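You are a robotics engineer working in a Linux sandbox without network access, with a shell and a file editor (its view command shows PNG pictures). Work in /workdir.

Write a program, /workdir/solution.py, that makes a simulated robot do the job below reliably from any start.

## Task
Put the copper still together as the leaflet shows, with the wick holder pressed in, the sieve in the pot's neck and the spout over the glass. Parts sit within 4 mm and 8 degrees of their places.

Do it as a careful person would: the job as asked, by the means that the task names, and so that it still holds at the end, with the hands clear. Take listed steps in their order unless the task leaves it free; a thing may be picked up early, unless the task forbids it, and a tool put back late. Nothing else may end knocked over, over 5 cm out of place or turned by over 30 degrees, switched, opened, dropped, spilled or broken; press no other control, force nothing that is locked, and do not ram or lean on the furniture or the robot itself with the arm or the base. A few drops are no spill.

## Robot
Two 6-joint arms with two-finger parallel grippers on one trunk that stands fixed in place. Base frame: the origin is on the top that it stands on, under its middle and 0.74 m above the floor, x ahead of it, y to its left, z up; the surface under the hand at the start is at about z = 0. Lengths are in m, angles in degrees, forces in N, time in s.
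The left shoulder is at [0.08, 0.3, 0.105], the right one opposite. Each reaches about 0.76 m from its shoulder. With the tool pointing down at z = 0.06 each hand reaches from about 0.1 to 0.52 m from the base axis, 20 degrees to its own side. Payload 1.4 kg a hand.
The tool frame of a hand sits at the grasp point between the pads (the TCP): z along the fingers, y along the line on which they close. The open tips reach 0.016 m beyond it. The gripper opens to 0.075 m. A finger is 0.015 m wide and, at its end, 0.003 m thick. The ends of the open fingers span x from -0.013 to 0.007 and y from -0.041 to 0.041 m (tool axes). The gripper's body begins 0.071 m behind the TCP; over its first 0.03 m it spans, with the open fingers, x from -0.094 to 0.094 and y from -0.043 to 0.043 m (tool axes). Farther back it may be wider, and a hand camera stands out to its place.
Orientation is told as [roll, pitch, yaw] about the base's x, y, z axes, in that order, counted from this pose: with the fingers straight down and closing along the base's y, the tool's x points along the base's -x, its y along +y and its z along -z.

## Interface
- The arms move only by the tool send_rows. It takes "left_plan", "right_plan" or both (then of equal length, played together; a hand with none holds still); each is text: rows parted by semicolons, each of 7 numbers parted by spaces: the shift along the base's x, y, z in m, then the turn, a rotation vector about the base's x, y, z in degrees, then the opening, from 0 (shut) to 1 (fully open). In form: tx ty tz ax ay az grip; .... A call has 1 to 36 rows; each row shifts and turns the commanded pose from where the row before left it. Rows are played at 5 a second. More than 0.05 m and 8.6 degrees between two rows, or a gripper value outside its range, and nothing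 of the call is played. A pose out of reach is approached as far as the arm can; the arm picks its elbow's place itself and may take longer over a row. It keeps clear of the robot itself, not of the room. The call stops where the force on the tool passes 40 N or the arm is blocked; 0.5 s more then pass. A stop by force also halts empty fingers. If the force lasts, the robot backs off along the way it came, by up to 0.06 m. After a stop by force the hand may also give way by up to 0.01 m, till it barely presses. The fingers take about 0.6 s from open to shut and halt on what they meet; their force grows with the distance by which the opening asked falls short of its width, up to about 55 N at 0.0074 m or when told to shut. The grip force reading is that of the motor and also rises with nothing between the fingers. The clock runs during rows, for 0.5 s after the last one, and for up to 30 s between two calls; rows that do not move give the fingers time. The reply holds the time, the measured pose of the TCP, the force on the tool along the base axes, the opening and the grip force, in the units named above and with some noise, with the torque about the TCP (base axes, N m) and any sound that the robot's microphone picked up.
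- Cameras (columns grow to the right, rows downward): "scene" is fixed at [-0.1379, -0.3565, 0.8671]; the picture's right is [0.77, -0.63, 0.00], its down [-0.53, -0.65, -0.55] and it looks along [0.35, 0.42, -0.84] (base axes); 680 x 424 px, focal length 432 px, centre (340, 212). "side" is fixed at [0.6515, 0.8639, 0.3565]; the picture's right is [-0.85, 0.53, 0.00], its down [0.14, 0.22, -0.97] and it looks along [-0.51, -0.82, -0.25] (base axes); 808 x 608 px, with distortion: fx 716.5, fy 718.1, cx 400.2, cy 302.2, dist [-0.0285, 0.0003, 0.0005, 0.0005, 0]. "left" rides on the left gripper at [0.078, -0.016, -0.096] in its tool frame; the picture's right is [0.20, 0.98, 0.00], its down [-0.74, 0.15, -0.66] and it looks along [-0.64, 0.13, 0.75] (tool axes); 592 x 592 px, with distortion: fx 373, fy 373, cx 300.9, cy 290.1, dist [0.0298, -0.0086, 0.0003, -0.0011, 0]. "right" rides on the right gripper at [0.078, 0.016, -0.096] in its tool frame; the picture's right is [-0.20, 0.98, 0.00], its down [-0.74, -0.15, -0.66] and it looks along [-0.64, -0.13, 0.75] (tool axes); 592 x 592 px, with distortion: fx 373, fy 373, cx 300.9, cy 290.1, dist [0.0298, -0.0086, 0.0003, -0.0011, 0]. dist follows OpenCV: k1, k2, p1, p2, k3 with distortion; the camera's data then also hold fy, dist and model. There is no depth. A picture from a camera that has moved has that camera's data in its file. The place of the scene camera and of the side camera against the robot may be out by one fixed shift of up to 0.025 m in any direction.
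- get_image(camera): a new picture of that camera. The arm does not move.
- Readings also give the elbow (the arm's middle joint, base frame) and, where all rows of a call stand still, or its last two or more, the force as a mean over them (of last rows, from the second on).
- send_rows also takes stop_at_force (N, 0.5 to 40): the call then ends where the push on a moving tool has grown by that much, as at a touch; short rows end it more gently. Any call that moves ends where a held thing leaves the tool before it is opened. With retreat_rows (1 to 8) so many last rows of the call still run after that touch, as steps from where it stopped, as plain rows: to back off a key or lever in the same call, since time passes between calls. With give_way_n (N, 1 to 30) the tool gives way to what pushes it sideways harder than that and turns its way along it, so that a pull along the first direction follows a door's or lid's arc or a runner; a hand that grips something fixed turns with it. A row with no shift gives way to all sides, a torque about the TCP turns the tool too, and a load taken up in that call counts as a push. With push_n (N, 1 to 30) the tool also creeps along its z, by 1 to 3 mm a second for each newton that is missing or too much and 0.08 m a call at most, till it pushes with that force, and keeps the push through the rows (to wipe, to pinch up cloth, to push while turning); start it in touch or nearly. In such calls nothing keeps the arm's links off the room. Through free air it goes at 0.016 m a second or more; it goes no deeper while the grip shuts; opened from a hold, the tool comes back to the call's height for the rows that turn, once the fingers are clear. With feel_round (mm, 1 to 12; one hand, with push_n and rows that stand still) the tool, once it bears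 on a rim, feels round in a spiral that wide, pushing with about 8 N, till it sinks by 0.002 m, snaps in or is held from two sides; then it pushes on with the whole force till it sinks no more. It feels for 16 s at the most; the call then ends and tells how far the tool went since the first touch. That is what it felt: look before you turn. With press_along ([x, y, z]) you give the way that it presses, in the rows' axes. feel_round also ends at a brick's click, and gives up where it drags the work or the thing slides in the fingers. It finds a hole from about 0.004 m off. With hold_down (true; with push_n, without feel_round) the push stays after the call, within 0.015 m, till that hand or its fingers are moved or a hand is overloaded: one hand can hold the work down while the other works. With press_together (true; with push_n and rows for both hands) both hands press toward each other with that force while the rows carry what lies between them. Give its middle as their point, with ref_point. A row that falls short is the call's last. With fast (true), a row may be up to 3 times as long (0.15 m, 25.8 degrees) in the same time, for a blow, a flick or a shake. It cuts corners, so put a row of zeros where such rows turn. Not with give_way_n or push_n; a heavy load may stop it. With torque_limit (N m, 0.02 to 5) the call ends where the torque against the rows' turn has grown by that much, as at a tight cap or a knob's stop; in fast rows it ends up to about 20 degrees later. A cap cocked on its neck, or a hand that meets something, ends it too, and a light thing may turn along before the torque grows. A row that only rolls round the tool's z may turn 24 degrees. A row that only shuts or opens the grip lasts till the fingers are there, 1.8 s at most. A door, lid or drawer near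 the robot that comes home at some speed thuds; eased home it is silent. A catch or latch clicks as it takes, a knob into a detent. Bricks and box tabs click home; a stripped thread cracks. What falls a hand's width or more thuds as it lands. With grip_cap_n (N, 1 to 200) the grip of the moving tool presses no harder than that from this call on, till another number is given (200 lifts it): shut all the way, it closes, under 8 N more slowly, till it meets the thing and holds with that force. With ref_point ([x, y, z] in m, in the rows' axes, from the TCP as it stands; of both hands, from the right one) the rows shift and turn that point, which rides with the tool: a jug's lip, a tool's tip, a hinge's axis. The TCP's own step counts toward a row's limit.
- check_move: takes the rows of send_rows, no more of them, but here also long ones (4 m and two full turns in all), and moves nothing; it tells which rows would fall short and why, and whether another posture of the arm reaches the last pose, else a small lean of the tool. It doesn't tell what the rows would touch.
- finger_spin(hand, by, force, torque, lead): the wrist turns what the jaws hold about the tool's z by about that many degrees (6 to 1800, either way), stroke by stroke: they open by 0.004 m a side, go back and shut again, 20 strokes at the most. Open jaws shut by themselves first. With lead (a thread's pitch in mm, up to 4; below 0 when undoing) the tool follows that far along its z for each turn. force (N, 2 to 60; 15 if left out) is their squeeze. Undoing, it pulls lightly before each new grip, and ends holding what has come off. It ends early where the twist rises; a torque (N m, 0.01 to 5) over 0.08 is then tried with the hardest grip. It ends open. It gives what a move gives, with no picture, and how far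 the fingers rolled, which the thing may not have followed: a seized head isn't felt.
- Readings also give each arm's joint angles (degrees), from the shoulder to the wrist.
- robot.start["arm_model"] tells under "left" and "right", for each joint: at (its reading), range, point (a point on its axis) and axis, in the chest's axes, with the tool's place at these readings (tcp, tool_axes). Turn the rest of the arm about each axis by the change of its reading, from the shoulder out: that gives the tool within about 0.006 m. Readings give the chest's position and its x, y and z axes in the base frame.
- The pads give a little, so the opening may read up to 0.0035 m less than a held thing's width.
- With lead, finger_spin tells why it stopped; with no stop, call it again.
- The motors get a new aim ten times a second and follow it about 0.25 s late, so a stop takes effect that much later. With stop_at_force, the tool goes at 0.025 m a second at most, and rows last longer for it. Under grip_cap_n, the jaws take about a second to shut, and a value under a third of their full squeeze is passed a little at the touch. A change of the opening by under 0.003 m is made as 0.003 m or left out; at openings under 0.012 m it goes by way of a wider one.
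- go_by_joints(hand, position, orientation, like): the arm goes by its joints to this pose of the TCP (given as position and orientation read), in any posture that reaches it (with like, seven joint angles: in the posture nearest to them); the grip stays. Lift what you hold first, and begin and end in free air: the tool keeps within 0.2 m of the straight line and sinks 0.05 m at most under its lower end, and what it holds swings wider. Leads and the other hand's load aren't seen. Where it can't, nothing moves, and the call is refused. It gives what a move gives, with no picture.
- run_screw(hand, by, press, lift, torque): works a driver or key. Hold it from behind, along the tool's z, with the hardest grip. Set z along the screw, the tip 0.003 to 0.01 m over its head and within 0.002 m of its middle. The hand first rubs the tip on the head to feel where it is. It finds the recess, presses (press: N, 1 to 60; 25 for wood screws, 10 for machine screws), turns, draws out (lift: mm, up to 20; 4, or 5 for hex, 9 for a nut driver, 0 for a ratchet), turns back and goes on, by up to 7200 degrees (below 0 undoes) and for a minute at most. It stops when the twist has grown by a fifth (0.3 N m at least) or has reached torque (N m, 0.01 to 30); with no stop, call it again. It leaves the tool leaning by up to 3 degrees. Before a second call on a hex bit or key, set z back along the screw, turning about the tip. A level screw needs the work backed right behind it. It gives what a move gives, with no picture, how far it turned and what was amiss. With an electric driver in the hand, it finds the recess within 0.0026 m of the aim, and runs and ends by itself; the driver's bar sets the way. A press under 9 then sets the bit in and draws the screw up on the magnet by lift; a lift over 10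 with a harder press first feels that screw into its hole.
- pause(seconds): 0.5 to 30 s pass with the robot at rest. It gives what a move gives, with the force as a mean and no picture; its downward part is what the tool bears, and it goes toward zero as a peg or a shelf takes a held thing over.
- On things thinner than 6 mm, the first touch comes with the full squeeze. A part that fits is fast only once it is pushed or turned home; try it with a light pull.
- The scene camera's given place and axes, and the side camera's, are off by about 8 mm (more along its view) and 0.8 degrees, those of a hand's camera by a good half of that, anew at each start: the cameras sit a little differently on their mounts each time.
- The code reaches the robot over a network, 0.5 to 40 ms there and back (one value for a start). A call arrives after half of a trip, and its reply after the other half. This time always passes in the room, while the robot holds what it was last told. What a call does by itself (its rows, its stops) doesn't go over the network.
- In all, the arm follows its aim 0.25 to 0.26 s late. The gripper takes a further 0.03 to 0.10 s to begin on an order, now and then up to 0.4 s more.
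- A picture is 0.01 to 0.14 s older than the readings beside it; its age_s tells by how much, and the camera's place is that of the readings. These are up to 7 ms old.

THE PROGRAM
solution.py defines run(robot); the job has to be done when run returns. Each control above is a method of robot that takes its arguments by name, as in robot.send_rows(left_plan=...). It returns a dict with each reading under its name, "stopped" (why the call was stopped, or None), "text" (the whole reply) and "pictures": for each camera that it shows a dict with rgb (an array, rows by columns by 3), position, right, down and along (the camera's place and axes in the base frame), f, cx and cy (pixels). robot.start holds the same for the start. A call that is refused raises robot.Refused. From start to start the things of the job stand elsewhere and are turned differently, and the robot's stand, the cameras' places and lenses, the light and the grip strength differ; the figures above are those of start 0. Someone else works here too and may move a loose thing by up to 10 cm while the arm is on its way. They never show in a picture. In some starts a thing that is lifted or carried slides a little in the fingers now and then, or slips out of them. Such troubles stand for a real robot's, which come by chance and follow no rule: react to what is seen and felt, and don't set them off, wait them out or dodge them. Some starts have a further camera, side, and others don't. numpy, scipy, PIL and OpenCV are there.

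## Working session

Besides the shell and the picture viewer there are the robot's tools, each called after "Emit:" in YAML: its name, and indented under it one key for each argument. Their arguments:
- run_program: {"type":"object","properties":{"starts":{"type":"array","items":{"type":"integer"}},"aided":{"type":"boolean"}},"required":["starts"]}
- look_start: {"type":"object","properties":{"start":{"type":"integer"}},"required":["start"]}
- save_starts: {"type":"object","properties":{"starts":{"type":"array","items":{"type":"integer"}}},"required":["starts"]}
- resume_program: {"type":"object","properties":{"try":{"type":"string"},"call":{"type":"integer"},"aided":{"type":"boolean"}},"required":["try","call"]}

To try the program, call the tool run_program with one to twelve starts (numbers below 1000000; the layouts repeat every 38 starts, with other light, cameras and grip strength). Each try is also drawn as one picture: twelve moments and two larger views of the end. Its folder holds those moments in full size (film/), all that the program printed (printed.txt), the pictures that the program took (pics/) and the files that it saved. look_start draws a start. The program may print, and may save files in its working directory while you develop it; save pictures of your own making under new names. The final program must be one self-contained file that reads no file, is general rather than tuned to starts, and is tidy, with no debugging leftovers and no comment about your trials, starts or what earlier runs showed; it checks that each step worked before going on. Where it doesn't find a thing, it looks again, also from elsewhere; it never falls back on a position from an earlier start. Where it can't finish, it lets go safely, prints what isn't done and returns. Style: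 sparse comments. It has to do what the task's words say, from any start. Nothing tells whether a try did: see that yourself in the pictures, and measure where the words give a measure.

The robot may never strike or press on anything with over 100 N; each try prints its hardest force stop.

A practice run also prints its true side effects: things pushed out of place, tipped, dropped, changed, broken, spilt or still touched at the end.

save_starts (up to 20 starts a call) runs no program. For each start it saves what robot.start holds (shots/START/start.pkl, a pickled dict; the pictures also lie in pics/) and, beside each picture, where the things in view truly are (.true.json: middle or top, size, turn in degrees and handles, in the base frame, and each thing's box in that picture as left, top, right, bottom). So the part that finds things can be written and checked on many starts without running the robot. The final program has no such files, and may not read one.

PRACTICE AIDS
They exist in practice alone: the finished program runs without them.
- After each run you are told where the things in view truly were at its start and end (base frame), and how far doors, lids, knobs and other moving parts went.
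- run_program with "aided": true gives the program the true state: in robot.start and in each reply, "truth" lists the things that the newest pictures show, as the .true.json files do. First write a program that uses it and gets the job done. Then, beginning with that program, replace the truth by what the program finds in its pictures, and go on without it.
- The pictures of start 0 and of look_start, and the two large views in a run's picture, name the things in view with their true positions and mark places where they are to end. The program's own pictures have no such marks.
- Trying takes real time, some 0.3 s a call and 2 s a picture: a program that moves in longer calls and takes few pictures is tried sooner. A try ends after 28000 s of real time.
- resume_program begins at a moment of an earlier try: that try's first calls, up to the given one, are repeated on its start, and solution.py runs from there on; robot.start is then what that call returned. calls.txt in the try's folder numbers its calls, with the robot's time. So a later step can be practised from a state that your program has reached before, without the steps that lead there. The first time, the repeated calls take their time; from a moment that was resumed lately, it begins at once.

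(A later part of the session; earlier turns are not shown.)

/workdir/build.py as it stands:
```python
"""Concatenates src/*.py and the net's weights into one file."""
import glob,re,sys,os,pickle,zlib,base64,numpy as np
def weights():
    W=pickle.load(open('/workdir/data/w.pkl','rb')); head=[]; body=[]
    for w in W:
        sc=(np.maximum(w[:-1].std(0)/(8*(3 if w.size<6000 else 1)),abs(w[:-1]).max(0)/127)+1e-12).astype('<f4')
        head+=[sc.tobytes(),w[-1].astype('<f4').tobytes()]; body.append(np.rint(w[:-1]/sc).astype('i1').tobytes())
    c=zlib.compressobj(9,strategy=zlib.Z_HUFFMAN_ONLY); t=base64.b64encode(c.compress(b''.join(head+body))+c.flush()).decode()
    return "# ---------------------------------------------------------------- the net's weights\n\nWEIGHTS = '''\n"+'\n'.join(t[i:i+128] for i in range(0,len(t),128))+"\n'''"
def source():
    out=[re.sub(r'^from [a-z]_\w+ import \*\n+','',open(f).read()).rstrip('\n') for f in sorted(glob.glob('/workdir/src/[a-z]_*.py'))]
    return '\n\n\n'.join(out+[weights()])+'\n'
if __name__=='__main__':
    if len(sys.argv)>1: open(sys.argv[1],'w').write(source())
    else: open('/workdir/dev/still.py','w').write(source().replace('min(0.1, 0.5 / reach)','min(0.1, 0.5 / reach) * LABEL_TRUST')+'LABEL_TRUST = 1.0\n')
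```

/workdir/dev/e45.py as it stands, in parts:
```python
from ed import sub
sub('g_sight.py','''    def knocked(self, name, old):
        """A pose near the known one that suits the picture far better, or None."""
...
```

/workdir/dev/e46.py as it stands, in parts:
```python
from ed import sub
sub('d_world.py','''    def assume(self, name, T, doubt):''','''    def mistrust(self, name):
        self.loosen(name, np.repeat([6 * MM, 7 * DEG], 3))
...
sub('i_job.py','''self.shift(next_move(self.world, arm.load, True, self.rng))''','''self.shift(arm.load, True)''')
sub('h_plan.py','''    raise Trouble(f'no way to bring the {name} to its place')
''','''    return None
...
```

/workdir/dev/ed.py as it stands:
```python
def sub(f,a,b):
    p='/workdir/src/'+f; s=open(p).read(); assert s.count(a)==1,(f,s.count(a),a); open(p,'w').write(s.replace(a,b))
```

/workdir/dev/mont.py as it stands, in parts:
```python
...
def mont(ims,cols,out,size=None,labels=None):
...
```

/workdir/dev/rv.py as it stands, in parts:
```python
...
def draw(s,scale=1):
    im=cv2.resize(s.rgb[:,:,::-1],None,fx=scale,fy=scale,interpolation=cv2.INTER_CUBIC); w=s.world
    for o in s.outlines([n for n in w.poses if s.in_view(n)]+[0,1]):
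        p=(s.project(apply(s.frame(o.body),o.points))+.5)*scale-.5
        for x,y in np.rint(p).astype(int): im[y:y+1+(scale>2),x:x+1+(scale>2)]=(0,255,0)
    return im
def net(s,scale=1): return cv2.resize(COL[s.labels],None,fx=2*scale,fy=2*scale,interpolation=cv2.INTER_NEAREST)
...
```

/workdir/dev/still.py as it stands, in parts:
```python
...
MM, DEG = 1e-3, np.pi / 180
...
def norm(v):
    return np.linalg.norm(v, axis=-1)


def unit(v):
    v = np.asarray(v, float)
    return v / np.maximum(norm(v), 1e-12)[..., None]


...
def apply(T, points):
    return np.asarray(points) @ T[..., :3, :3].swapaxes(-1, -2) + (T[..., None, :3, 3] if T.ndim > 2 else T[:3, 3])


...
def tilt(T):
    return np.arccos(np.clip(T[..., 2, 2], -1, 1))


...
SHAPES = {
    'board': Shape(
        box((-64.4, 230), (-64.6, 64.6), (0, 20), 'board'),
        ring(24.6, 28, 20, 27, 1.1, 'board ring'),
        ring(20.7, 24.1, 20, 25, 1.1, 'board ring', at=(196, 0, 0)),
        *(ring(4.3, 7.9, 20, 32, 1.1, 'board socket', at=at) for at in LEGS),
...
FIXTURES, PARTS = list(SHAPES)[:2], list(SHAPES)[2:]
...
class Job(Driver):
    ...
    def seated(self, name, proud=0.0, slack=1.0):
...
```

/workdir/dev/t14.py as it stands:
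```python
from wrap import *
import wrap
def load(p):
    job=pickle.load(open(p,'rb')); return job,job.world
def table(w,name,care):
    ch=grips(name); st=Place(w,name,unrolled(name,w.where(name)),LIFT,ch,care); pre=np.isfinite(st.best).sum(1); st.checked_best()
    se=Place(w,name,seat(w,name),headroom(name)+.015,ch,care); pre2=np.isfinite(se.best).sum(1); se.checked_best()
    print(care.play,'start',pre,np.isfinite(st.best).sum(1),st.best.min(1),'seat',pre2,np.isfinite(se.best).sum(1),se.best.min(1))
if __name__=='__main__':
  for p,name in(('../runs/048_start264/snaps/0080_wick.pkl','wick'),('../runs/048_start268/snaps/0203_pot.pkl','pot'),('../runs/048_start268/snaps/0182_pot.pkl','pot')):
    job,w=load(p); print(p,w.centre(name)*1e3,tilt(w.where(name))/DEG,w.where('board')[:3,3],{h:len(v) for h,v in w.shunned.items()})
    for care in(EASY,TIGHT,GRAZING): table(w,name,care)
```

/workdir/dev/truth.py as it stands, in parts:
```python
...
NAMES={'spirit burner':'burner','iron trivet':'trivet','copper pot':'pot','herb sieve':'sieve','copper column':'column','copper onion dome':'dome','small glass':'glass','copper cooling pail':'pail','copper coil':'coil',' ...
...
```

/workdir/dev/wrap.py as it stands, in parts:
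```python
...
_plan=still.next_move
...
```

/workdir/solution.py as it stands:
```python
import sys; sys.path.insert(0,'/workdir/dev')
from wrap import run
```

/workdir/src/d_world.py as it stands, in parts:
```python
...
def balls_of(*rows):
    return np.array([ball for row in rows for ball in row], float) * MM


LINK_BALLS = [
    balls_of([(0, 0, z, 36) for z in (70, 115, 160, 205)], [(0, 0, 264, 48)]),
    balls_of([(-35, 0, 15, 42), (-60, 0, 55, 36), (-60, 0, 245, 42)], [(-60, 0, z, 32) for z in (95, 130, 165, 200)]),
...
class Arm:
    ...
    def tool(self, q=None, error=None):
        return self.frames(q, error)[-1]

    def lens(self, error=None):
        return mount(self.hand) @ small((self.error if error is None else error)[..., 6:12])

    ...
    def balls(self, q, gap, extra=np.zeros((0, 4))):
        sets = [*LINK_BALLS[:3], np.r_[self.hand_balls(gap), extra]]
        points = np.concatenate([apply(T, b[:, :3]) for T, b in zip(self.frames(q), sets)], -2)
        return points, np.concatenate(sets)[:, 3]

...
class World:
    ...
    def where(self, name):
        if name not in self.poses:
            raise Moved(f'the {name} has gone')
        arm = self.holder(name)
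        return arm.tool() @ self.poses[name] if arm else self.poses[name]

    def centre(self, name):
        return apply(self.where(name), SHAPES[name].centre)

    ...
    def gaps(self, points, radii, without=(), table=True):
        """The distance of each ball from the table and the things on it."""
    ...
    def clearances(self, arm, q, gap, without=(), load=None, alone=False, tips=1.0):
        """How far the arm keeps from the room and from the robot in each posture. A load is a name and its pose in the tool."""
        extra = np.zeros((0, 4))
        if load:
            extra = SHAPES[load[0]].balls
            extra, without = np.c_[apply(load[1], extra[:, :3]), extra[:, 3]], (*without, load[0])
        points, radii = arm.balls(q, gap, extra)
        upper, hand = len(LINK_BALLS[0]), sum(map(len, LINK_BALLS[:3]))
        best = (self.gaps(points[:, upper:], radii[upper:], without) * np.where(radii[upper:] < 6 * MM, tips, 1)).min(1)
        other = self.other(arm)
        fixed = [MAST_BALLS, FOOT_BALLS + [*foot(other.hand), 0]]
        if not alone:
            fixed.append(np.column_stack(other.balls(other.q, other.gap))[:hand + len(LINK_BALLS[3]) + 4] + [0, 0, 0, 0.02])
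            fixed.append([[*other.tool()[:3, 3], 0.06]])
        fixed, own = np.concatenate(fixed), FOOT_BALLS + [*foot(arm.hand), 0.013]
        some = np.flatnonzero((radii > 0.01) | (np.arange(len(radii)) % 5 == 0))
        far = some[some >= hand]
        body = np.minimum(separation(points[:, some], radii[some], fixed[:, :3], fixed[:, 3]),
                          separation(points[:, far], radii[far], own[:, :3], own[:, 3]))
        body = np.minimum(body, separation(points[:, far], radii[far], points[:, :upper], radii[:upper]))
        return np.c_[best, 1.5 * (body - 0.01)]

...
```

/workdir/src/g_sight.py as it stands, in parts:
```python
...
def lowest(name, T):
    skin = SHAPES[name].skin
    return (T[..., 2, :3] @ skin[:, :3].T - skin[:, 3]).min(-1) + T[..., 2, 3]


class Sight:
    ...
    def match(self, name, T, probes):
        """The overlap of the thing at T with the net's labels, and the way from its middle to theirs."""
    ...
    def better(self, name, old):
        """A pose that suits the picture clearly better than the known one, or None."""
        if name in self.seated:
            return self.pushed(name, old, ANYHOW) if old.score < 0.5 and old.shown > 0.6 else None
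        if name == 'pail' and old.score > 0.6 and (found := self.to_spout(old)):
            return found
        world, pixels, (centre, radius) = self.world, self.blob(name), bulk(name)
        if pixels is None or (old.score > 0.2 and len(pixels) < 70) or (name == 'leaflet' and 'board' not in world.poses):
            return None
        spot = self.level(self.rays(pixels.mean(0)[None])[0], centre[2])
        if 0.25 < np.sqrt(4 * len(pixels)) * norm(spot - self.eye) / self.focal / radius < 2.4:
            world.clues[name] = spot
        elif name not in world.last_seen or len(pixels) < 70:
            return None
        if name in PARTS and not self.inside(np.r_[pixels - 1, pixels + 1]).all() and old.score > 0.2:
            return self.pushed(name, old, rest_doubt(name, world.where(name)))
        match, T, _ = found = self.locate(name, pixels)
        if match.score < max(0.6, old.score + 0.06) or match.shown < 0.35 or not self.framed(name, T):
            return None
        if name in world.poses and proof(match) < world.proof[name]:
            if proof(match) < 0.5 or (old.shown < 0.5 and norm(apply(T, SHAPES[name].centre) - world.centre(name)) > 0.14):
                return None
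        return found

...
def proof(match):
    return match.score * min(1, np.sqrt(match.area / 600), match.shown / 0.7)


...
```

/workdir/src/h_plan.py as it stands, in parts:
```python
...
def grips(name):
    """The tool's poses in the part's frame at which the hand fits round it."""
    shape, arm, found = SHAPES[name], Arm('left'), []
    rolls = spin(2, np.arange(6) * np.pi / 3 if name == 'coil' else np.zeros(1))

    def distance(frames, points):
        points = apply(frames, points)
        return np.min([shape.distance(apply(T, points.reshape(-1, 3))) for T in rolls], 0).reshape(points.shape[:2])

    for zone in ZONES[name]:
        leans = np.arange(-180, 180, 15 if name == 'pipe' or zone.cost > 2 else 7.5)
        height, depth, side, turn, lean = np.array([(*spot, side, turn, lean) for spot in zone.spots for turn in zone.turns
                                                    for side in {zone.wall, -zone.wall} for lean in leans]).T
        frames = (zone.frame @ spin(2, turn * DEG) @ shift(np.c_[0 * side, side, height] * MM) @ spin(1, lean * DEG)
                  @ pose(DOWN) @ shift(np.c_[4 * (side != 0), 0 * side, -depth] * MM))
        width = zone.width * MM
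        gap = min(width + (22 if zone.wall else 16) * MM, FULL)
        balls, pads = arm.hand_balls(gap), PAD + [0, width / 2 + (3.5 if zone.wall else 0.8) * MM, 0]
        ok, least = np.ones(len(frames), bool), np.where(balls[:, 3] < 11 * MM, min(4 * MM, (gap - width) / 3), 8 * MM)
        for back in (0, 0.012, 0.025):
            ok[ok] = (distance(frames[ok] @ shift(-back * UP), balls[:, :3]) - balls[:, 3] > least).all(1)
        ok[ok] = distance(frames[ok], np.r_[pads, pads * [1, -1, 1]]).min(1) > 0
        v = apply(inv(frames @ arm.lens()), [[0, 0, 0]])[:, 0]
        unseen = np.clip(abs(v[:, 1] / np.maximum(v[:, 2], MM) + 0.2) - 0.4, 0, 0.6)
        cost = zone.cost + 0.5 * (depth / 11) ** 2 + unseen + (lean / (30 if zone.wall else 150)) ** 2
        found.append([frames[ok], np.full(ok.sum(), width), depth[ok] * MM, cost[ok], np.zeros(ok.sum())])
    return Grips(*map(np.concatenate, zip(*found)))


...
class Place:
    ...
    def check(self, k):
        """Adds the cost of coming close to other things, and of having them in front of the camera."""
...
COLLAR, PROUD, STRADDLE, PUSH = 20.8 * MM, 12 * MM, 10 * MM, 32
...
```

```bash
cd /workdir; sed -n 136,150p runs/049_start278/log.txt | cut -c1-230; echo; sed -n 112,152p runs/049_start268/log.txt | cut -c1-230; echo; sed -n 255,285p runs/049_start268/log.txt | cut -c1-200
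```

```text
  release left  
  pic 74 c246 l 0.5s boar:0.32/1837 colu:0.89/4759 dome:0.95/18697 | colu[-13.4  -1.7  -0.1]/0.0(0.0) dome[-13.7  -1.7   0.2]/0.2(0.0)
ADVANCE dome call 246 t 349 cpu 40
ADVANCE glass call 246 t 349 cpu 40
!! no way to bring the glass to its place
ADVANCE glass call 246 t 349 cpu 40
  pic 75 c248 r 0.7s boar:0.93/39398 glas:0.88/5783 | glas[-15.6  -1.8  -0. ]/0.0(0.0)
  plan glass right w 40 gap 54 d 0 seat lean 30 30 0.1s
  pick glass 
  pic 76 c251 r 0.2s boar:0.74/6422 glas:0.87/8197 | glas[-15.6  -2.1  -0. ]/0.0(0.0)
  pic 77 c254 r 0.2s boar:0.00/0 glas:0.89/12883 | glas[-15.5  -2.1  -0. ]/0.0(0.0)
  pic 78 c258 r 0.2s boar:0.00/0 glas:0.88/13650 | glas[-16.   -3.   -0.1]/0.3(0.0)
ADVANCE glass call 258 t 368 cpu 42
  plan glass right w 40 gap 54 d 0 seat lean None 29 0.1s
  insert glass 

  pic 62 c190 l 0.2s pot:0.90/61704 | triv[ 1.6  0.5 -0.1]/0.1(0.0) pot[ 0.9 -0.9  1.7]/1.5(1.0)
ADVANCE pot call 190 t 315 cpu 43
  plan pot left w 48 gap 62 d 0 lay lean None 38 0.2s
  lay pot 
  pic 63 c194 l 0.5s pot:0.95/59654 | triv[ 1.6  0.5 -0.1]/0.1(0.0) pot[ 3.  -1.4 -0.6]/4.8(5.0)
  release left 
  pic 64 c199 l 0.5s pot:0.95/38557 | triv[ 1.7  0.5 -0.1]/0.1(0.0) pot[ 6.7 -2.2 -1.5]/0.7(0.0)
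ADVANCE pot call 199 t 341 cpu 45
  plan pot right w 48 gap 62 d 6 seat lean 53 52 0.1s
  pick pot 
  pic 65 c202 r 0.7s colu:0.27/234 pot:0.94/23278 triv:0.00/0 | triv[ 1.7  0.5 -0.1]/0.1(0.0) pot[ 6.  -0.4 -0.2]/0.5(0.0)
  pic 66 c204 r 0.5s boar:0.43/9737 pot:0.94/44530 triv:0.00/0 | triv[ 1.7  0.5 -0.1]/0.1(0.0) pot[ 6.  -0.3 -0.2]/0.4(0.0)
  pic 67 c207 r 0.3s boar:0.43/5752 pot:0.89/69824 triv:0.00/0 | triv[ 1.7  0.5 -0.1]/0.1(0.0) pot[ 6.  -0.3 -0.2]/0.3(0.0)
  pic 68 c211 r 0.4s boar:0.37/3322 pot:0.92/75739 triv:0.00/0 | triv[ 1.7  0.5 -0.1]/0.1(0.0) pot[ 5.8 -0.2 -0.2]/3.0(3.0)
ADVANCE pot call 211 t 358 cpu 47
  plan pot right w 48 gap 62 d 0 seat lean None 52 0.0s
  insert pot 
  pic 69 c214 r 0.4s dome:0.04/347 pot:0.90/76029 triv:0.44/1440 | triv[ 1.6  0.5 -0.1]/0.1(0.0) pot[ 0.6 -1.1  0.4]/2.2(2.0)
  pic 70 c216 r 0.4s pot:0.87/77746 triv:0.76/2304 | triv[ 1.6 -0.5 -0.1]/0.1(0.0) pot[ 0.7 -1.3  1.1]/1.0(1.0)
  pic 71 c225 r 0.4s pot:0.86/78133 triv:0.74/2688 | triv[ 1.6  0.5 -0.1]/0.1(0.0) pot[ 1.7 -0.4  0. ]/0.3(1.0)
  release right  
  pic 72 c228 r 0.5s pot:0.92/43167 triv:0.20/216 | triv[ 1.6  0.5 -0.1]/0.1(0.0) pot[ 2.2 -1.2  0.2]/0.5(0.0)
ADVANCE pot call 228 t 382 cpu 49
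ADVANCE sieve call 228 t 382 cpu 49
  plan sieve left w 12 gap 26 d 4 lay lean 23 22 0.7s
  pick sieve 
  pic 73 c231 l 0.2s siev:0.90/3281 | pot[ 2.5 -0.7  0.1]/0.1(0.0) siev[ 0.2  3.1 -0.7]/0.0(0.0)
  pic 74 c233 l 0.2s siev:0.94/5345 | pot[ 2.5 -0.7  0.1]/0.1(0.0) siev[ 0.3  3.2 -0.7]/0.0(0.0)
  pic 75 c236 l 0.2s siev:0.93/7269 | pot[ 2.5 -0.7  0.1]/0.1(0.0) siev[ 0.3  3.2 -0.7]/0.0(0.0)
  pic 76 c242 l 0.2s siev:0.92/7113 | pot[ 2.5 -0.7  0.1]/0.1(0.0) siev[1.8 2.  0.3]/0.5(1.0)
ADVANCE sieve call 242 t 399 cpu 51
  plan sieve left w 12 gap 27 d 0 lay lean None 22 0.7s
  lay sieve 
   STOP stopped in row 9 (left hand): the arm was blocked (upper arm on something outside); the commanded pose is now the measured one
!! the left arm was stopped: stopped in row 9 (left hand): the arm was blocked (upper arm on something outside); the commanded pose is now the measured one
ADVANCE sieve call 244 t 410 cpu 52
  plan sieve left w 12 gap 27 d 0 lay lean None 22 0.7s
  lay sieve 
  pic 77 c248 l 0.3s siev:0.92/7126 | pot[-0.5  0.3  0.1]/0.1(0.0) siev[ 6.  -1.  -0.3]/1.6(1.0)
  release left 
  pic 78 c253 l 0.4s siev:0.93/5564 | pot[-0.5  0.3  0.1]/0.1(0.0) siev[ 6.6 -0.6 -1.6]/0.2(0.0)

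  release right  
  pic 129 c433 r 1.4s boar:0.80/22177 glas:0.40/1286 pail:0.89/34783 | pail[ 2.7 -0.7  0.1]/0.5(0.0)
ADVANCE pail call 433 t 709 cpu 85
ADVANCE coil call 433 t 709 cpu 85
  plan coil right w 18 gap 32 d 10 seat lean 31 98 0.2s
  pick coil 
  pic 130 c436 r 0.5s pail:0.89/15853 coil:0.76/10759 | pail[ 2.6 -0.1 -0.4]/0.3(0.0) coil[ 4.2 -0.4 -0.4]/89.9(90.0)
  pic 131 c438 r 0.5s pail:0.84/8163 coil:0.77/19652 | pail[ 2.6 -0.2 -0.4]/0.3(0.0) coil[ 4.2 -0.3 -0.4]/89.9(90.0)
  pic 132 c442 r 0.5s pail:0.49/4417 coil:0.80/31468 | pail[ 2.6 -0.2 -0.3]/0.3(0.0) coil[ 4.2 -0.2 -0.4]/89.9(90.0)
  pic 133 c451 r 0.5s pail:0.66/6777 coil:0.81/34555 ther:0.47/524 | pail[ 2.6 -0.2 -0.3]/0.3(0.0) coil[ 4.2 -0.1 -0.3]/90.0(90.0)
ADVANCE coil call 451 t 736 cpu 88
  plan coil right w 20 gap 34 d 0 seat lean None 98 0.0s
  insert coil 
  pic 134 c454 r 0.4s pail:0.00/0 coil:0.78/33611 | pail[ 2.6 -0.2 -0.3]/0.3(0.0) coil[ 1.7 -0.2 -0.8]/1.1(1.0)
  pic 135 c459 r 0.4s pail:0.00/0 coil:0.78/36040 | pail[ 2.6 -0.2 -0.3]/0.3(0.0) coil[ 2.9 -0.8 -0.1]/0.3(0.0)
  pic 136 c461 r 0.4s pail:0.85/69929 coil:0.71/10801 pot:0.44/1689 | pail[ 2.6 -0.1 -0.4]/0.2(0.0) coil[ 1.5 -0.8 -0.6]/0.3(0.0)
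  pic 137 c464 r 0.6s pail:0.88/79471 coil:0.43/3792 | pail[ 2.6 -0.1 -0.4]/0.2(0.0) coil[ 1.8 -0.6 -0.9]/0.2(0.0)
  pic 138 c465 r 0.6s pail:0.89/81776 coil:0.42/4033 | pail[ 2.6 -0.1 -0.4]/0.2(0.0) coil[ 1.7 -0.6  0.1]/0.2(0.0)
!! cannot tell how the coil lies in the hand
ADVANCE coil call 467 t 762 cpu 90
  plan coil right w 20 gap 34 d 0 lay lean None 21 0.3s
  lay coil 
  pic 139 c470 r 0.7s pail:0.88/6914 coil:0.79/33375 | pail[ 2.6 -0.1 -0.4]/0.2(0.0) coil[6.  0.7 0.7]/87.7(88.0)
  release right 
  pic 140 c475 r 0.5s pail:0.90/8317 coil:0.82/19420 pot:0.16/186 | pail[ 2.7 -0.1 -0.4]/0.2(0.0) coil[ 6.4  1.1 -0.5]/89.9(90.0)
ADVANCE coil call 475 t 778 cpu 92
  plan coil right w 18 gap 32 d 10 seat lean 30 60 0.1s
  pick coil 
  pic 141 c477 r 0.8s coil:0.84/6718 | pail[ 2.7 -0.  -0.4]/0.2(0.0) coil[ 6.4  0.5 -0.1]/89.8(90.0)
  pic 142 c479 r 0.6s coil:0.84/7949 | pail[ 2.7 -0.  -0.4]/0.2(0.0) coil[ 6.3  0.4 -0.2]/89.8(90.0)
  pic 143 c482 r 0.9s coil:0.82/8277 | pail[ 2.7 -0.  -0.4]/0.2(0.0) coil[ 6.3  0.5 -0.2]/89.8(90.0)
```

```bash
cd /workdir/dev; ls ../runs/049_start268/snaps | sed -n 14,24p; sed -n '/^24[3-7] /p' ../runs/049_start268/trace.txt | cut -c1-200; cat > t16.py <<'E'
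from t14 import *
job,w=load('../runs/049_start268/snaps/0244_sieve.pkl'); arm=w.arms['left']
print(arm.q/DEG); p,r=arm.balls(arm.q,arm.gap); print(w.gaps(p,r,['sieve'])[:14]*1e3); print(p[:6]*1e3, w.centre('pot')*1e3)
for run,snap,name in(('273','0135_pot','pot'),('278','0246_glass','glass')):
    job,w=load('../runs/049_start%s/snaps/%s.pkl'%(run,snap)); print(run,w.centre(name)*1e3,tilt(w.where(name))/DEG,lowest(name,w.where(name))*1e3)
    for care in(EASY,GRAZING): table(w,name,care)
    print({k:round(v,2) for k,v in w.proof.items()})
E
python3 t16.py; ls ../runs/049_start273/snaps | head -20; python3 rv.py 049_start273 71,83,92,103,112,121 both
```

```text
0176_trivet.pkl
0190_pot.pkl
0199_pot.pkl
0211_pot.pkl
0228_pot.pkl
0228_sieve.pkl
0242_sieve.pkl
0244_sieve.pkl
0253_sieve.pkl
0265_sieve.pkl
0283_column.pkl
243 l 36 cmd [  69.6 -560.3   97.9   -1.7    1.9 -131.4] at [380.4 -47.4 163.5] [ 15.6 -18.6 -96.2] F [-2.2  1.9 -2.8] gap 11.5
244 l 9 cmd [  9.4 -23.6 -99.   -0.8  13.   -2.3] at [386.8 -71.9 101.4] [  4.1 -23.3 -93.3] F [ 0.7  0.  -0.8] gap 11.5
245 r 12 cmd [ 189.  -258.7    0.1   -0.3    0.3  -70.3] at [ 346.2 -296.3  384.8] [ -0.8 -59.7   1. ] F [0.4 0.2 0.4] gap 62.4
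246 l 36 cmd [-185.8    5.3   51.5  -10.6   11.7   20.2] at [201.8 -59.8 152. ] [ -6.  -22.6 -72.8] F [-0.3  2.4 -0.7] gap 11.5
247 l 6 cmd [ 22.7 -21.4 -88.1   1.9  -6.2  11.7] at [223.9 -88.   71.1] [  0.  -24.4 -63.9] F [-0.7  1.7  1.5] gap 11.5
[-47.6  41.4  53.7  65.3 -13.5  42.6]
[ 4.1 13.7 35.4 46.4 50.  50.  50.  50.  50.  50.  50.  50.  50.  50. ]
[[107.3 251.  153.8]
 [127.5 229.2 187.6]
 [147.7 207.5 221.4]
 [168.  185.7 255.2]
 [194.5 157.2 299.5]
 [206.5 144.1 333.2]] [181.5 274.3 125.1]
273 [460.7 524.   43. ] 126.42383551073128 -2.9071085253507545
0.014 start [0 0] [0 0] [inf inf] seat [36 20] [36 20] [0.3 1.3]
0.004 start [0 0] [0 0] [inf inf] seat [37 21] [37 21] [0.3 1.3]
{'board': np.float64(0.95), 'leaflet': np.float64(0.75), 'burner': np.float64(0.93), 'pot': 0, 'sieve': np.float64(0.91), 'column': np.float64(0.95), 'pail': np.float64(0.96), 'thermometer': np.float64(0.7), 'trivet': np.float64(0.92), 'dome': np.float64(0.88), 'coil': np.float64(0.8), 'glass': np.float64(0.84), 'wick': np.float64(0.9), 'pipe': np.float64(0.84)}
278 [ 128.6 -264.2   19.1] 92.2579884165787 -1.6796079993895325
0.014 start [11 49] [0 0] [inf inf] seat [30 48] [ 0 40] [inf 0.3]
0.004 start [11 53] [0 0] [inf inf] seat [30 48] [ 0 48] [inf 0.3]
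{'board': np.float64(0.96), 'leaflet': np.float64(0.96), 'trivet': np.float64(0.87), 'pot': np.float64(0.96), 'column': np.float64(0.92), 'dome': np.float64(0.95), 'pail': np.float64(0.95), 'pipe': np.float64(0.74), 'thermometer': np.float64(0.73), 'burner': np.float64(0.94), 'wick': np.float64(0.92), 'glass': 0, 'coil': np.float64(0.81), 'sieve': 0.6}
0022_burner.pkl
0034_burner.pkl
0048_burner.pkl
0048_wick.pkl
0061_wick.pkl
0070_wick.pkl
0084_wick.pkl
0097_wick.pkl
0113_trivet.pkl
0113_wick.pkl
0124_trivet.pkl
0135_pot.pkl
0135_trivet.pkl
0149_pot.pkl
0161_pot.pkl
0161_sieve.pkl
0177_sieve.pkl
0189_column.pkl
0189_sieve.pkl
0201_column.pkl
```

View /workdir/tmp/a.jpg

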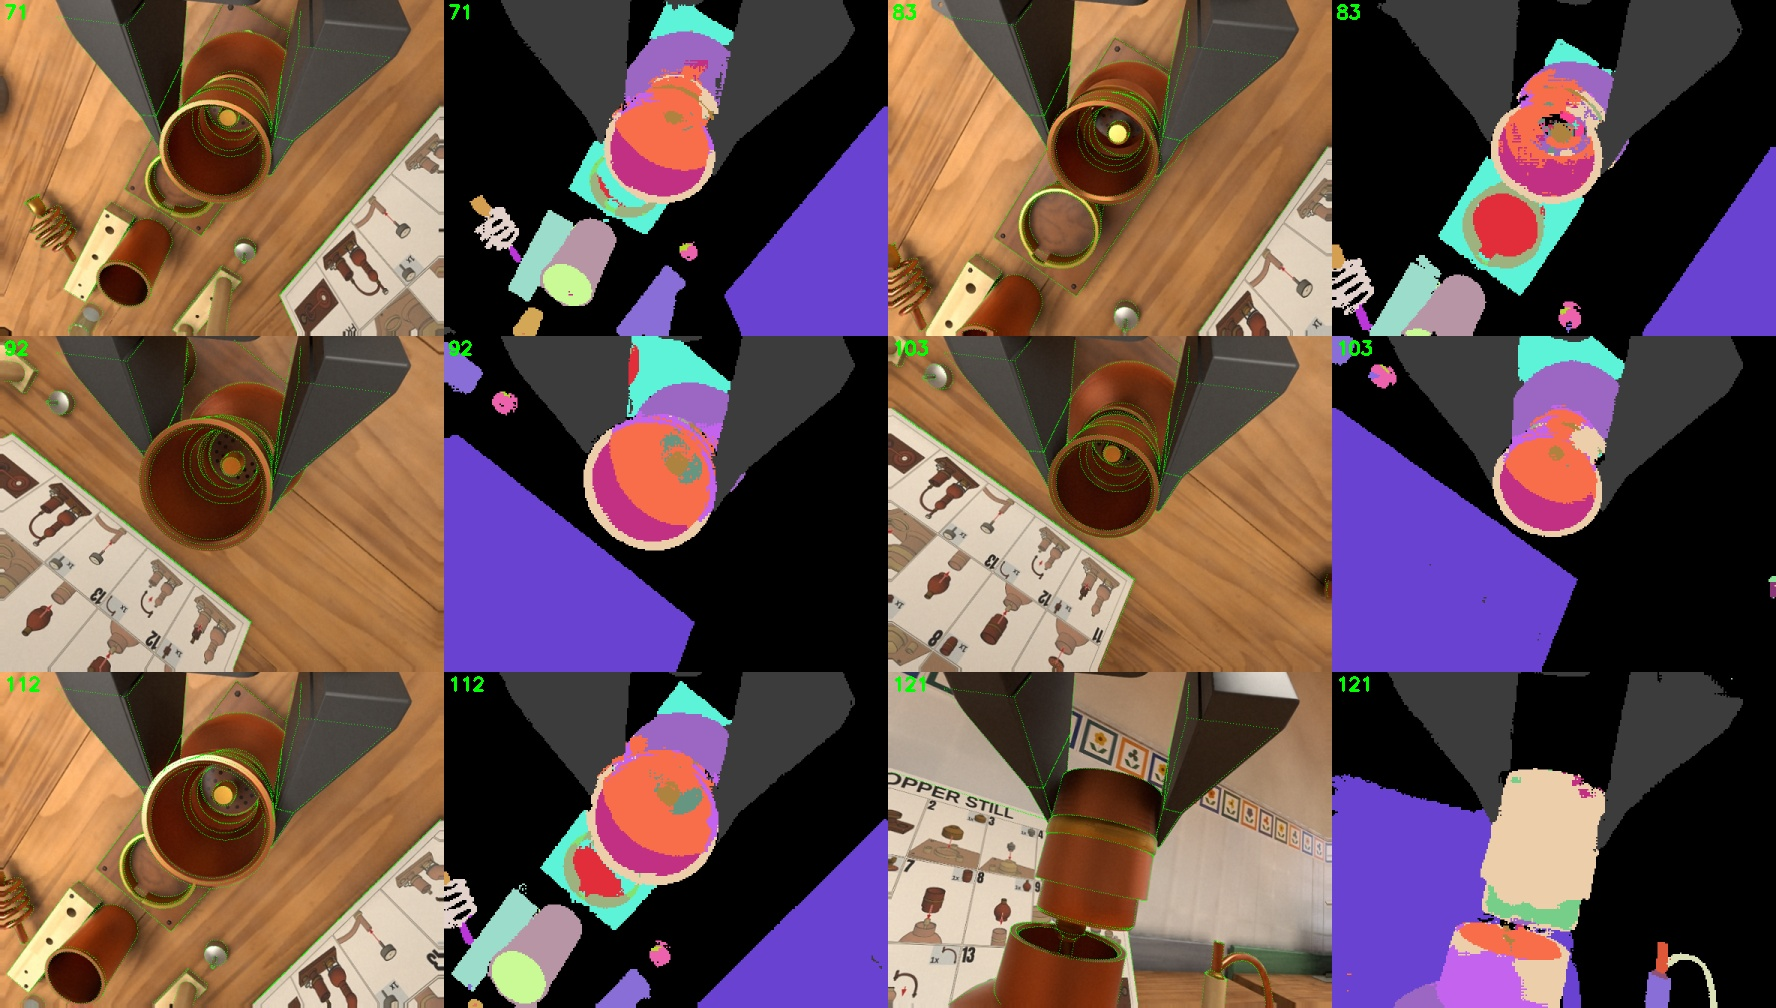

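```bash
cd /workdir/dev; cat > t17.py <<'E'
from truth import *
import pickle,glob,sys,wrap
for d in sorted(glob.glob('/workdir/runs/'+sys.argv[1])):
    prev={}
    for f in sorted(glob.glob(d+'/looks/*.pkl')):
        l=pickle.load(open(f,'rb')); w=pickle.loads(l['after'])
        for t in l['truth'] or []:
            n=NAMES.get(t['name'])
            if n in PARTS and n in w.poses:
                bad=abs(tilt(w.where(n))/DEG-t['tilt'])>20
                if bad!=prev.get(n,False): print(d[-3:],f[-7:-4],n,'BAD' if bad else 'ok','%.0f/%.0f'%(tilt(w.where(n))/DEG,t['tilt']),'proof %.2f'%w.proof[n],'handled' if n in w.last_seen else '',end=' | ')
                prev[n]=bad
    print()
E
python3 t17.py '049_*'
```

```text
268 035 wick BAD 0/90 proof 0.00 handled | 268 036 wick ok 89/90 proof 0.78 handled | 
269 040 trivet BAD 0/163 proof 0.00 handled | 269 042 trivet ok 163/163 proof 0.68 handled | 
270 062 glass BAD 92/0 proof 0.70  | 270 063 glass ok 0/0 proof 0.72  | 


273 008 pot BAD 116/0 proof 0.65  | 273 043 pot ok 0/0 proof 0.91  | 273 064 column BAD 0/90 proof 0.00 handled | 273 066 column ok 90/90 proof 0.88 handled | 




278 059 glass BAD 92/0 proof 0.66  | 278 075 glass ok 0/0 proof 0.88  | 
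```

```bash
cd /workdir/dev; python3 - <<'E'
import rv,mont,pickle
from truth import *
ims=[];tags=[]
for run,k,name in(('049_start270',62,'glass'),('049_start273',8,'pot'),('049_start278',59,'glass')):
    for key in('before','after'):
        l,w,s=rv.load('../runs/'+run,k,key)
        print(run,key,name in w.poses and (w.proof[name],s.check(name)))
    ims+=[rv.draw(s),rv.net(s)]; tags+=[name,'']
mont.mont(ims,2,'/workdir/tmp/a.jpg',(592,448),tags)
E
```

```text
049_start270 before (np.float64(0.9330507808660611), Match(score=np.float64(0.5445558469655037), worst=np.float64(0.16318747422519791), area=np.float64(777.19412580808), shown=np.float64(0.5021037531206012), spout=np.float64(0.0)))
049_start270 after (np.float64(0.6987173906611936), Match(score=np.float64(0.6708023210148817), worst=np.float64(0.15752796003341732), area=np.float64(925.9013511538506), shown=np.float64(0.7751011217918942), spout=np.float64(0.0)))
049_start273 before (np.float64(0.8919628088055688), Match(score=np.float64(0.7520640997051788), worst=np.float64(0.3904451733501599), area=np.float64(1722.6863057867686), shown=np.float64(0.9669104340870034), spout=np.float64(0.0)))
049_start273 after (np.float64(0.6500692476371411), Match(score=np.float64(0.6638083536366783), worst=np.float64(0.09261275027450917), area=np.float64(1891.3379250388675), shown=np.float64(0.9945639357426203), spout=np.float64(0.0)))
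049_start278 before (np.float64(0.8849605555772552), Match(score=np.float64(0.589906927337019), worst=np.float64(0.25731665369352474), area=np.float64(653.3941833688152), shown=np.float64(0.9789328711556886), spout=np.float64(0.0)))
049_start278 after (np.float64(0.6566007555337204), Match(score=np.float64(0.7053207997952202), worst=np.float64(0.5470851426072753), area=np.float64(536.5138430992762), shown=np.float64(0.9957569471033335), spout=np.float64(0.0)))
```

```bash
cd /workdir/dev; cp still.py still_old.py; cat > e48.py <<'E'
from ed import sub
sub('g_sight.py','''        if name in world.poses and proof(match) < world.proof[name]:
            if proof(match) < 0.5 or (old.shown < 0.5 and norm(apply(T, SHAPES[name].centre) - world.centre(name)) > 0.14):
                return None
''','''        if name in world.poses and (weaker := world.proof[name] - proof(match)) > 0:
            far = norm(apply(T, SHAPES[name].centre) - world.centre(name)) > 0.14
            if proof(match) < 0.5 or match.score < old.score + 0.06 + 0.7 * weaker or (far and old.shown < 0.5):
                return None
''')
sub('d_world.py','''balls_of([(0, 0, z, 36) for z in (70, 115, 160, 205)], [(0, 0, 264, 48)]),''','''balls_of([(0, 0, 70, 42), (0, 0, 115, 39), (0, 0, 160, 36), (0, 0, 205, 36), (0, 0, 264, 48)]),''')
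sub('d_world.py','''        best = (self.gaps(points[:, upper:], radii[upper:], without) * np.where(radii[upper:] < 6 * MM, tips, 1)).min(1)
''','''        gaps = self.gaps(points, radii, without) * np.where(radii < 6 * MM, tips, 1)
''')
sub('d_world.py','''        return np.c_[best, 1.5 * (body - 0.01)]''','''        return np.c_[gaps[:, upper:].min(1), np.minimum(1.5 * (body - 0.01), 2.5 * gaps[:, :upper].min(1))]''')
sub('d_world.py','''"""How far the arm keeps from the room and from the robot in each posture. A load is a name and its pose in the tool."""''','''"""How clear the arm keeps of the room, and of the robot, in each posture. A load is a name and its pose in the tool."""''')
sub('h_plan.py','''        cost = zone.cost + 0.5''','''        unseen += 3 * (name == 'column') * (abs(unit((frames @ arm.lens())[:, :3, 3] - shape.centre)[:, 2]) > 0.88)
        cost = zone.cost + 0.5''')
E
python3 e48.py; cd ..; python3 build.py; cd dev; cat > t18.py <<'E'
"""plans at every snapshot of some runs with the new code, compared with the logged one"""
from t14 import *
import sys
for d in sorted(glob.glob('../runs/'+sys.argv[1])):
    out=[]
    for f in sorted(glob.glob(d+'/snaps/*.pkl')):
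        job,w=load(f); name=f.split('_')[-1][:-4]
        if name not in w.poses or job.seated(name,PROUD,2) or any(a.load for a in w.arms.values()): continue
        t=time.process_time(); m=wrap._plan(w,name,False,job.rng)
        out.append('%s:%s'%(name[:4],'NONE' if m is None else m.arm.hand[0]+('L' if m.lay_by else 'S')+('' if m.name==name else m.name)+'%d'%(m.gap*1e3-m.width*1e3)))
    print(d[-3:],' '.join(out),flush=True)
E
python3 t18.py '049_start26[48]'; grep -h "plan" ../runs/049_start268/log.txt | grep -v None | awk '{printf "%s:%s%s ",substr($2,1,4),substr($3,1,1),$10}'
```

```text
264 burn:lS14 wick:rL14 wick:lS14 triv:lS14 pot:lS14 siev:lS14 colu:lS14 colu:rS14 colu:rS14 dome:lS14 glas:rS14 pail:rS20 coil:rL14 coil:lS13 pipe:rS14 ther:rS13
268 burn:lS8 burn:lS8 wick:rL14 triv:lS14 pot:lL14 pot:rS14 siev:lL14 siev:rS14 colu:lL14 colu:rS14 dome:lL14 dome:rS14 glas:lS14 pail:rS3 coil:rS13 coil:rS13 pipe:rS14 ther:rL13 ther:rS13
burn:lseat burn:lseat wick:rlay wick:rseat triv:lseat pot:llay pot:rseat siev:llay siev:rseat colu:llay colu:rseat dome:llay dome:rseat glas:lseat pail:rseat coil:rseat coil:rseat pipe:rseat ther:rlay ther:rseat 
```

```bash
cd /workdir/dev; (python3 t18.py '049_start27*' > ../tmp/t18a.log 2>&1 &); python3 dry.py; python3 dry.py column pail; python3 t18.py '048_start26[1235]'; cat ../tmp/t18a.log
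```

```text
214 307 23.5 ['burner', 'wick', 'trivet', 'pot', 'sieve', 'column', 'dome', 'glass', 'pail', 'coil', 'pipe', 'thermometer']
209 329 26.4 ['burner', 'wick', 'trivet', 'pot', 'sieve', 'column', 'dome', 'glass', 'pail', 'coil', 'pipe', 'thermometer']
261 burn:lS14 wick:rS14 triv:lS14 pot:lS14 siev:rS14 colu:rS14 dome:lS14 glas:rS14 pail:rS3 coil:lS13 coil:rS13 pipe:rS14 ther:rS13 ther:rS13
262 burn:rS14 wick:rL14 wick:rS14 triv:lS14 pot:lS14 pot:lS14 pot:lS14 pot:rS14 pot:lS14 pot:lS14 pot:rS14 siev:rS14 colu:rS14 dome:rS14 glas:rS14 pail:rLpipe14 pail:rL3 coil:rS13 coil:lS13 coil:rS13 pipe:lL14 pipe:rS14 ther:rS13 ther:rS13
263 burn:rS14 wick:rL14 wick:rS14 triv:rS14 pot:rS14 siev:rS14 colu:rS14 dome:rS14 glas:rS14 pail:rS20 coil:rS13 pipe:rS14 ther:rS13 ther:rL13 ther:rS13
265 burn:lS14 wick:rL14 wick:rS14 triv:lS14 pot:lS14 siev:rS14 colu:lS14 dome:lS14 glas:rS14 pail:rS20 coil:rS13 pipe:rS14 ther:rS13
270 burn:lS14 wick:rL14 wick:rS14 triv:lS14 pot:lS14 siev:lS14 colu:lS14 dome:lS14 glas:rS14 pail:rS20 coil:rS13 pipe:rS14 ther:lS13
271 burn:lS14 wick:rL14 wick:lS14 triv:lS14 pot:lS14 siev:rS14 colu:lS14 dome:lS14 glas:rS14 pail:rS20 pail:rS20 coil:rS13 pipe:rS14 ther:lS13
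272 burn:rS14 wick:rL14 wick:rS14 triv:lS14 pot:lS14 siev:lS14 colu:lS14 dome:lS14 glas:rS14 pail:rS20 coil:rL14 coil:lS13 coil:rS13 pipe:rS14 ther:lS13
273 burn:lS14 wick:rL14 wick:lS14 triv:lS14 pot:NONE siev:lS14 colu:lS14 colu:lS14 colu:lS14 colu:lS14 colu:lS14 colu:lS14 colu:lS14 dome:lS14 glas:rS14 pail:lS20 coil:lS13 pipe:rS14 ther:lL13 ther:lS13
274 burn:lS14 wick:lS14 triv:lS14 pot:lS14 siev:lS14 colu:lS14 dome:lS14 glas:rS14 pail:rL20 pail:rS20 coil:rS13 pipe:rS14 ther:rS13
275 burn:lS14 burn:lS14 burn:lS14 wick:rL14 wick:lS14 triv:lS14 pot:lS14 siev:lS14 colu:lS14 dome:lS14 glas:rS14 pail:rS20 coil:rS13 pipe:rS14 ther:rS13
276 burn:lS14 wick:lL8 wick:lS14 triv:lS14 pot:lS14 siev:lS14 colu:lS14 dome:lS14 glas:lS14 pail:lS20 coil:rS13 pipe:rS14 ther:rL13 ther:lS13
277 burn:rS14 wick:rS14 triv:rS14 pot:lS14 siev:rS14 colu:rS14 dome:lS14 glas:rS14 pail:rS20 coil:rL13 coil:rS13 pipe:rS14 ther:rL13 ther:lS13
278 burn:lS14 burn:rS14 wick:rS14 triv:lS14 pot:lS14 siev:lS14 colu:lS14 dome:lS14 glas:NONE pail:rS20 coil:rS13 pipe:rS14 ther:rL14 ther:rS13 ther:lS13
```

```bash
cd /workdir; printf "import sys; sys.path.insert(0,'/workdir/dev')\nfrom wrap import run\n" > solution.py; cp dev/still.py tmp/still_050.py
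```

```text
(no output)
```

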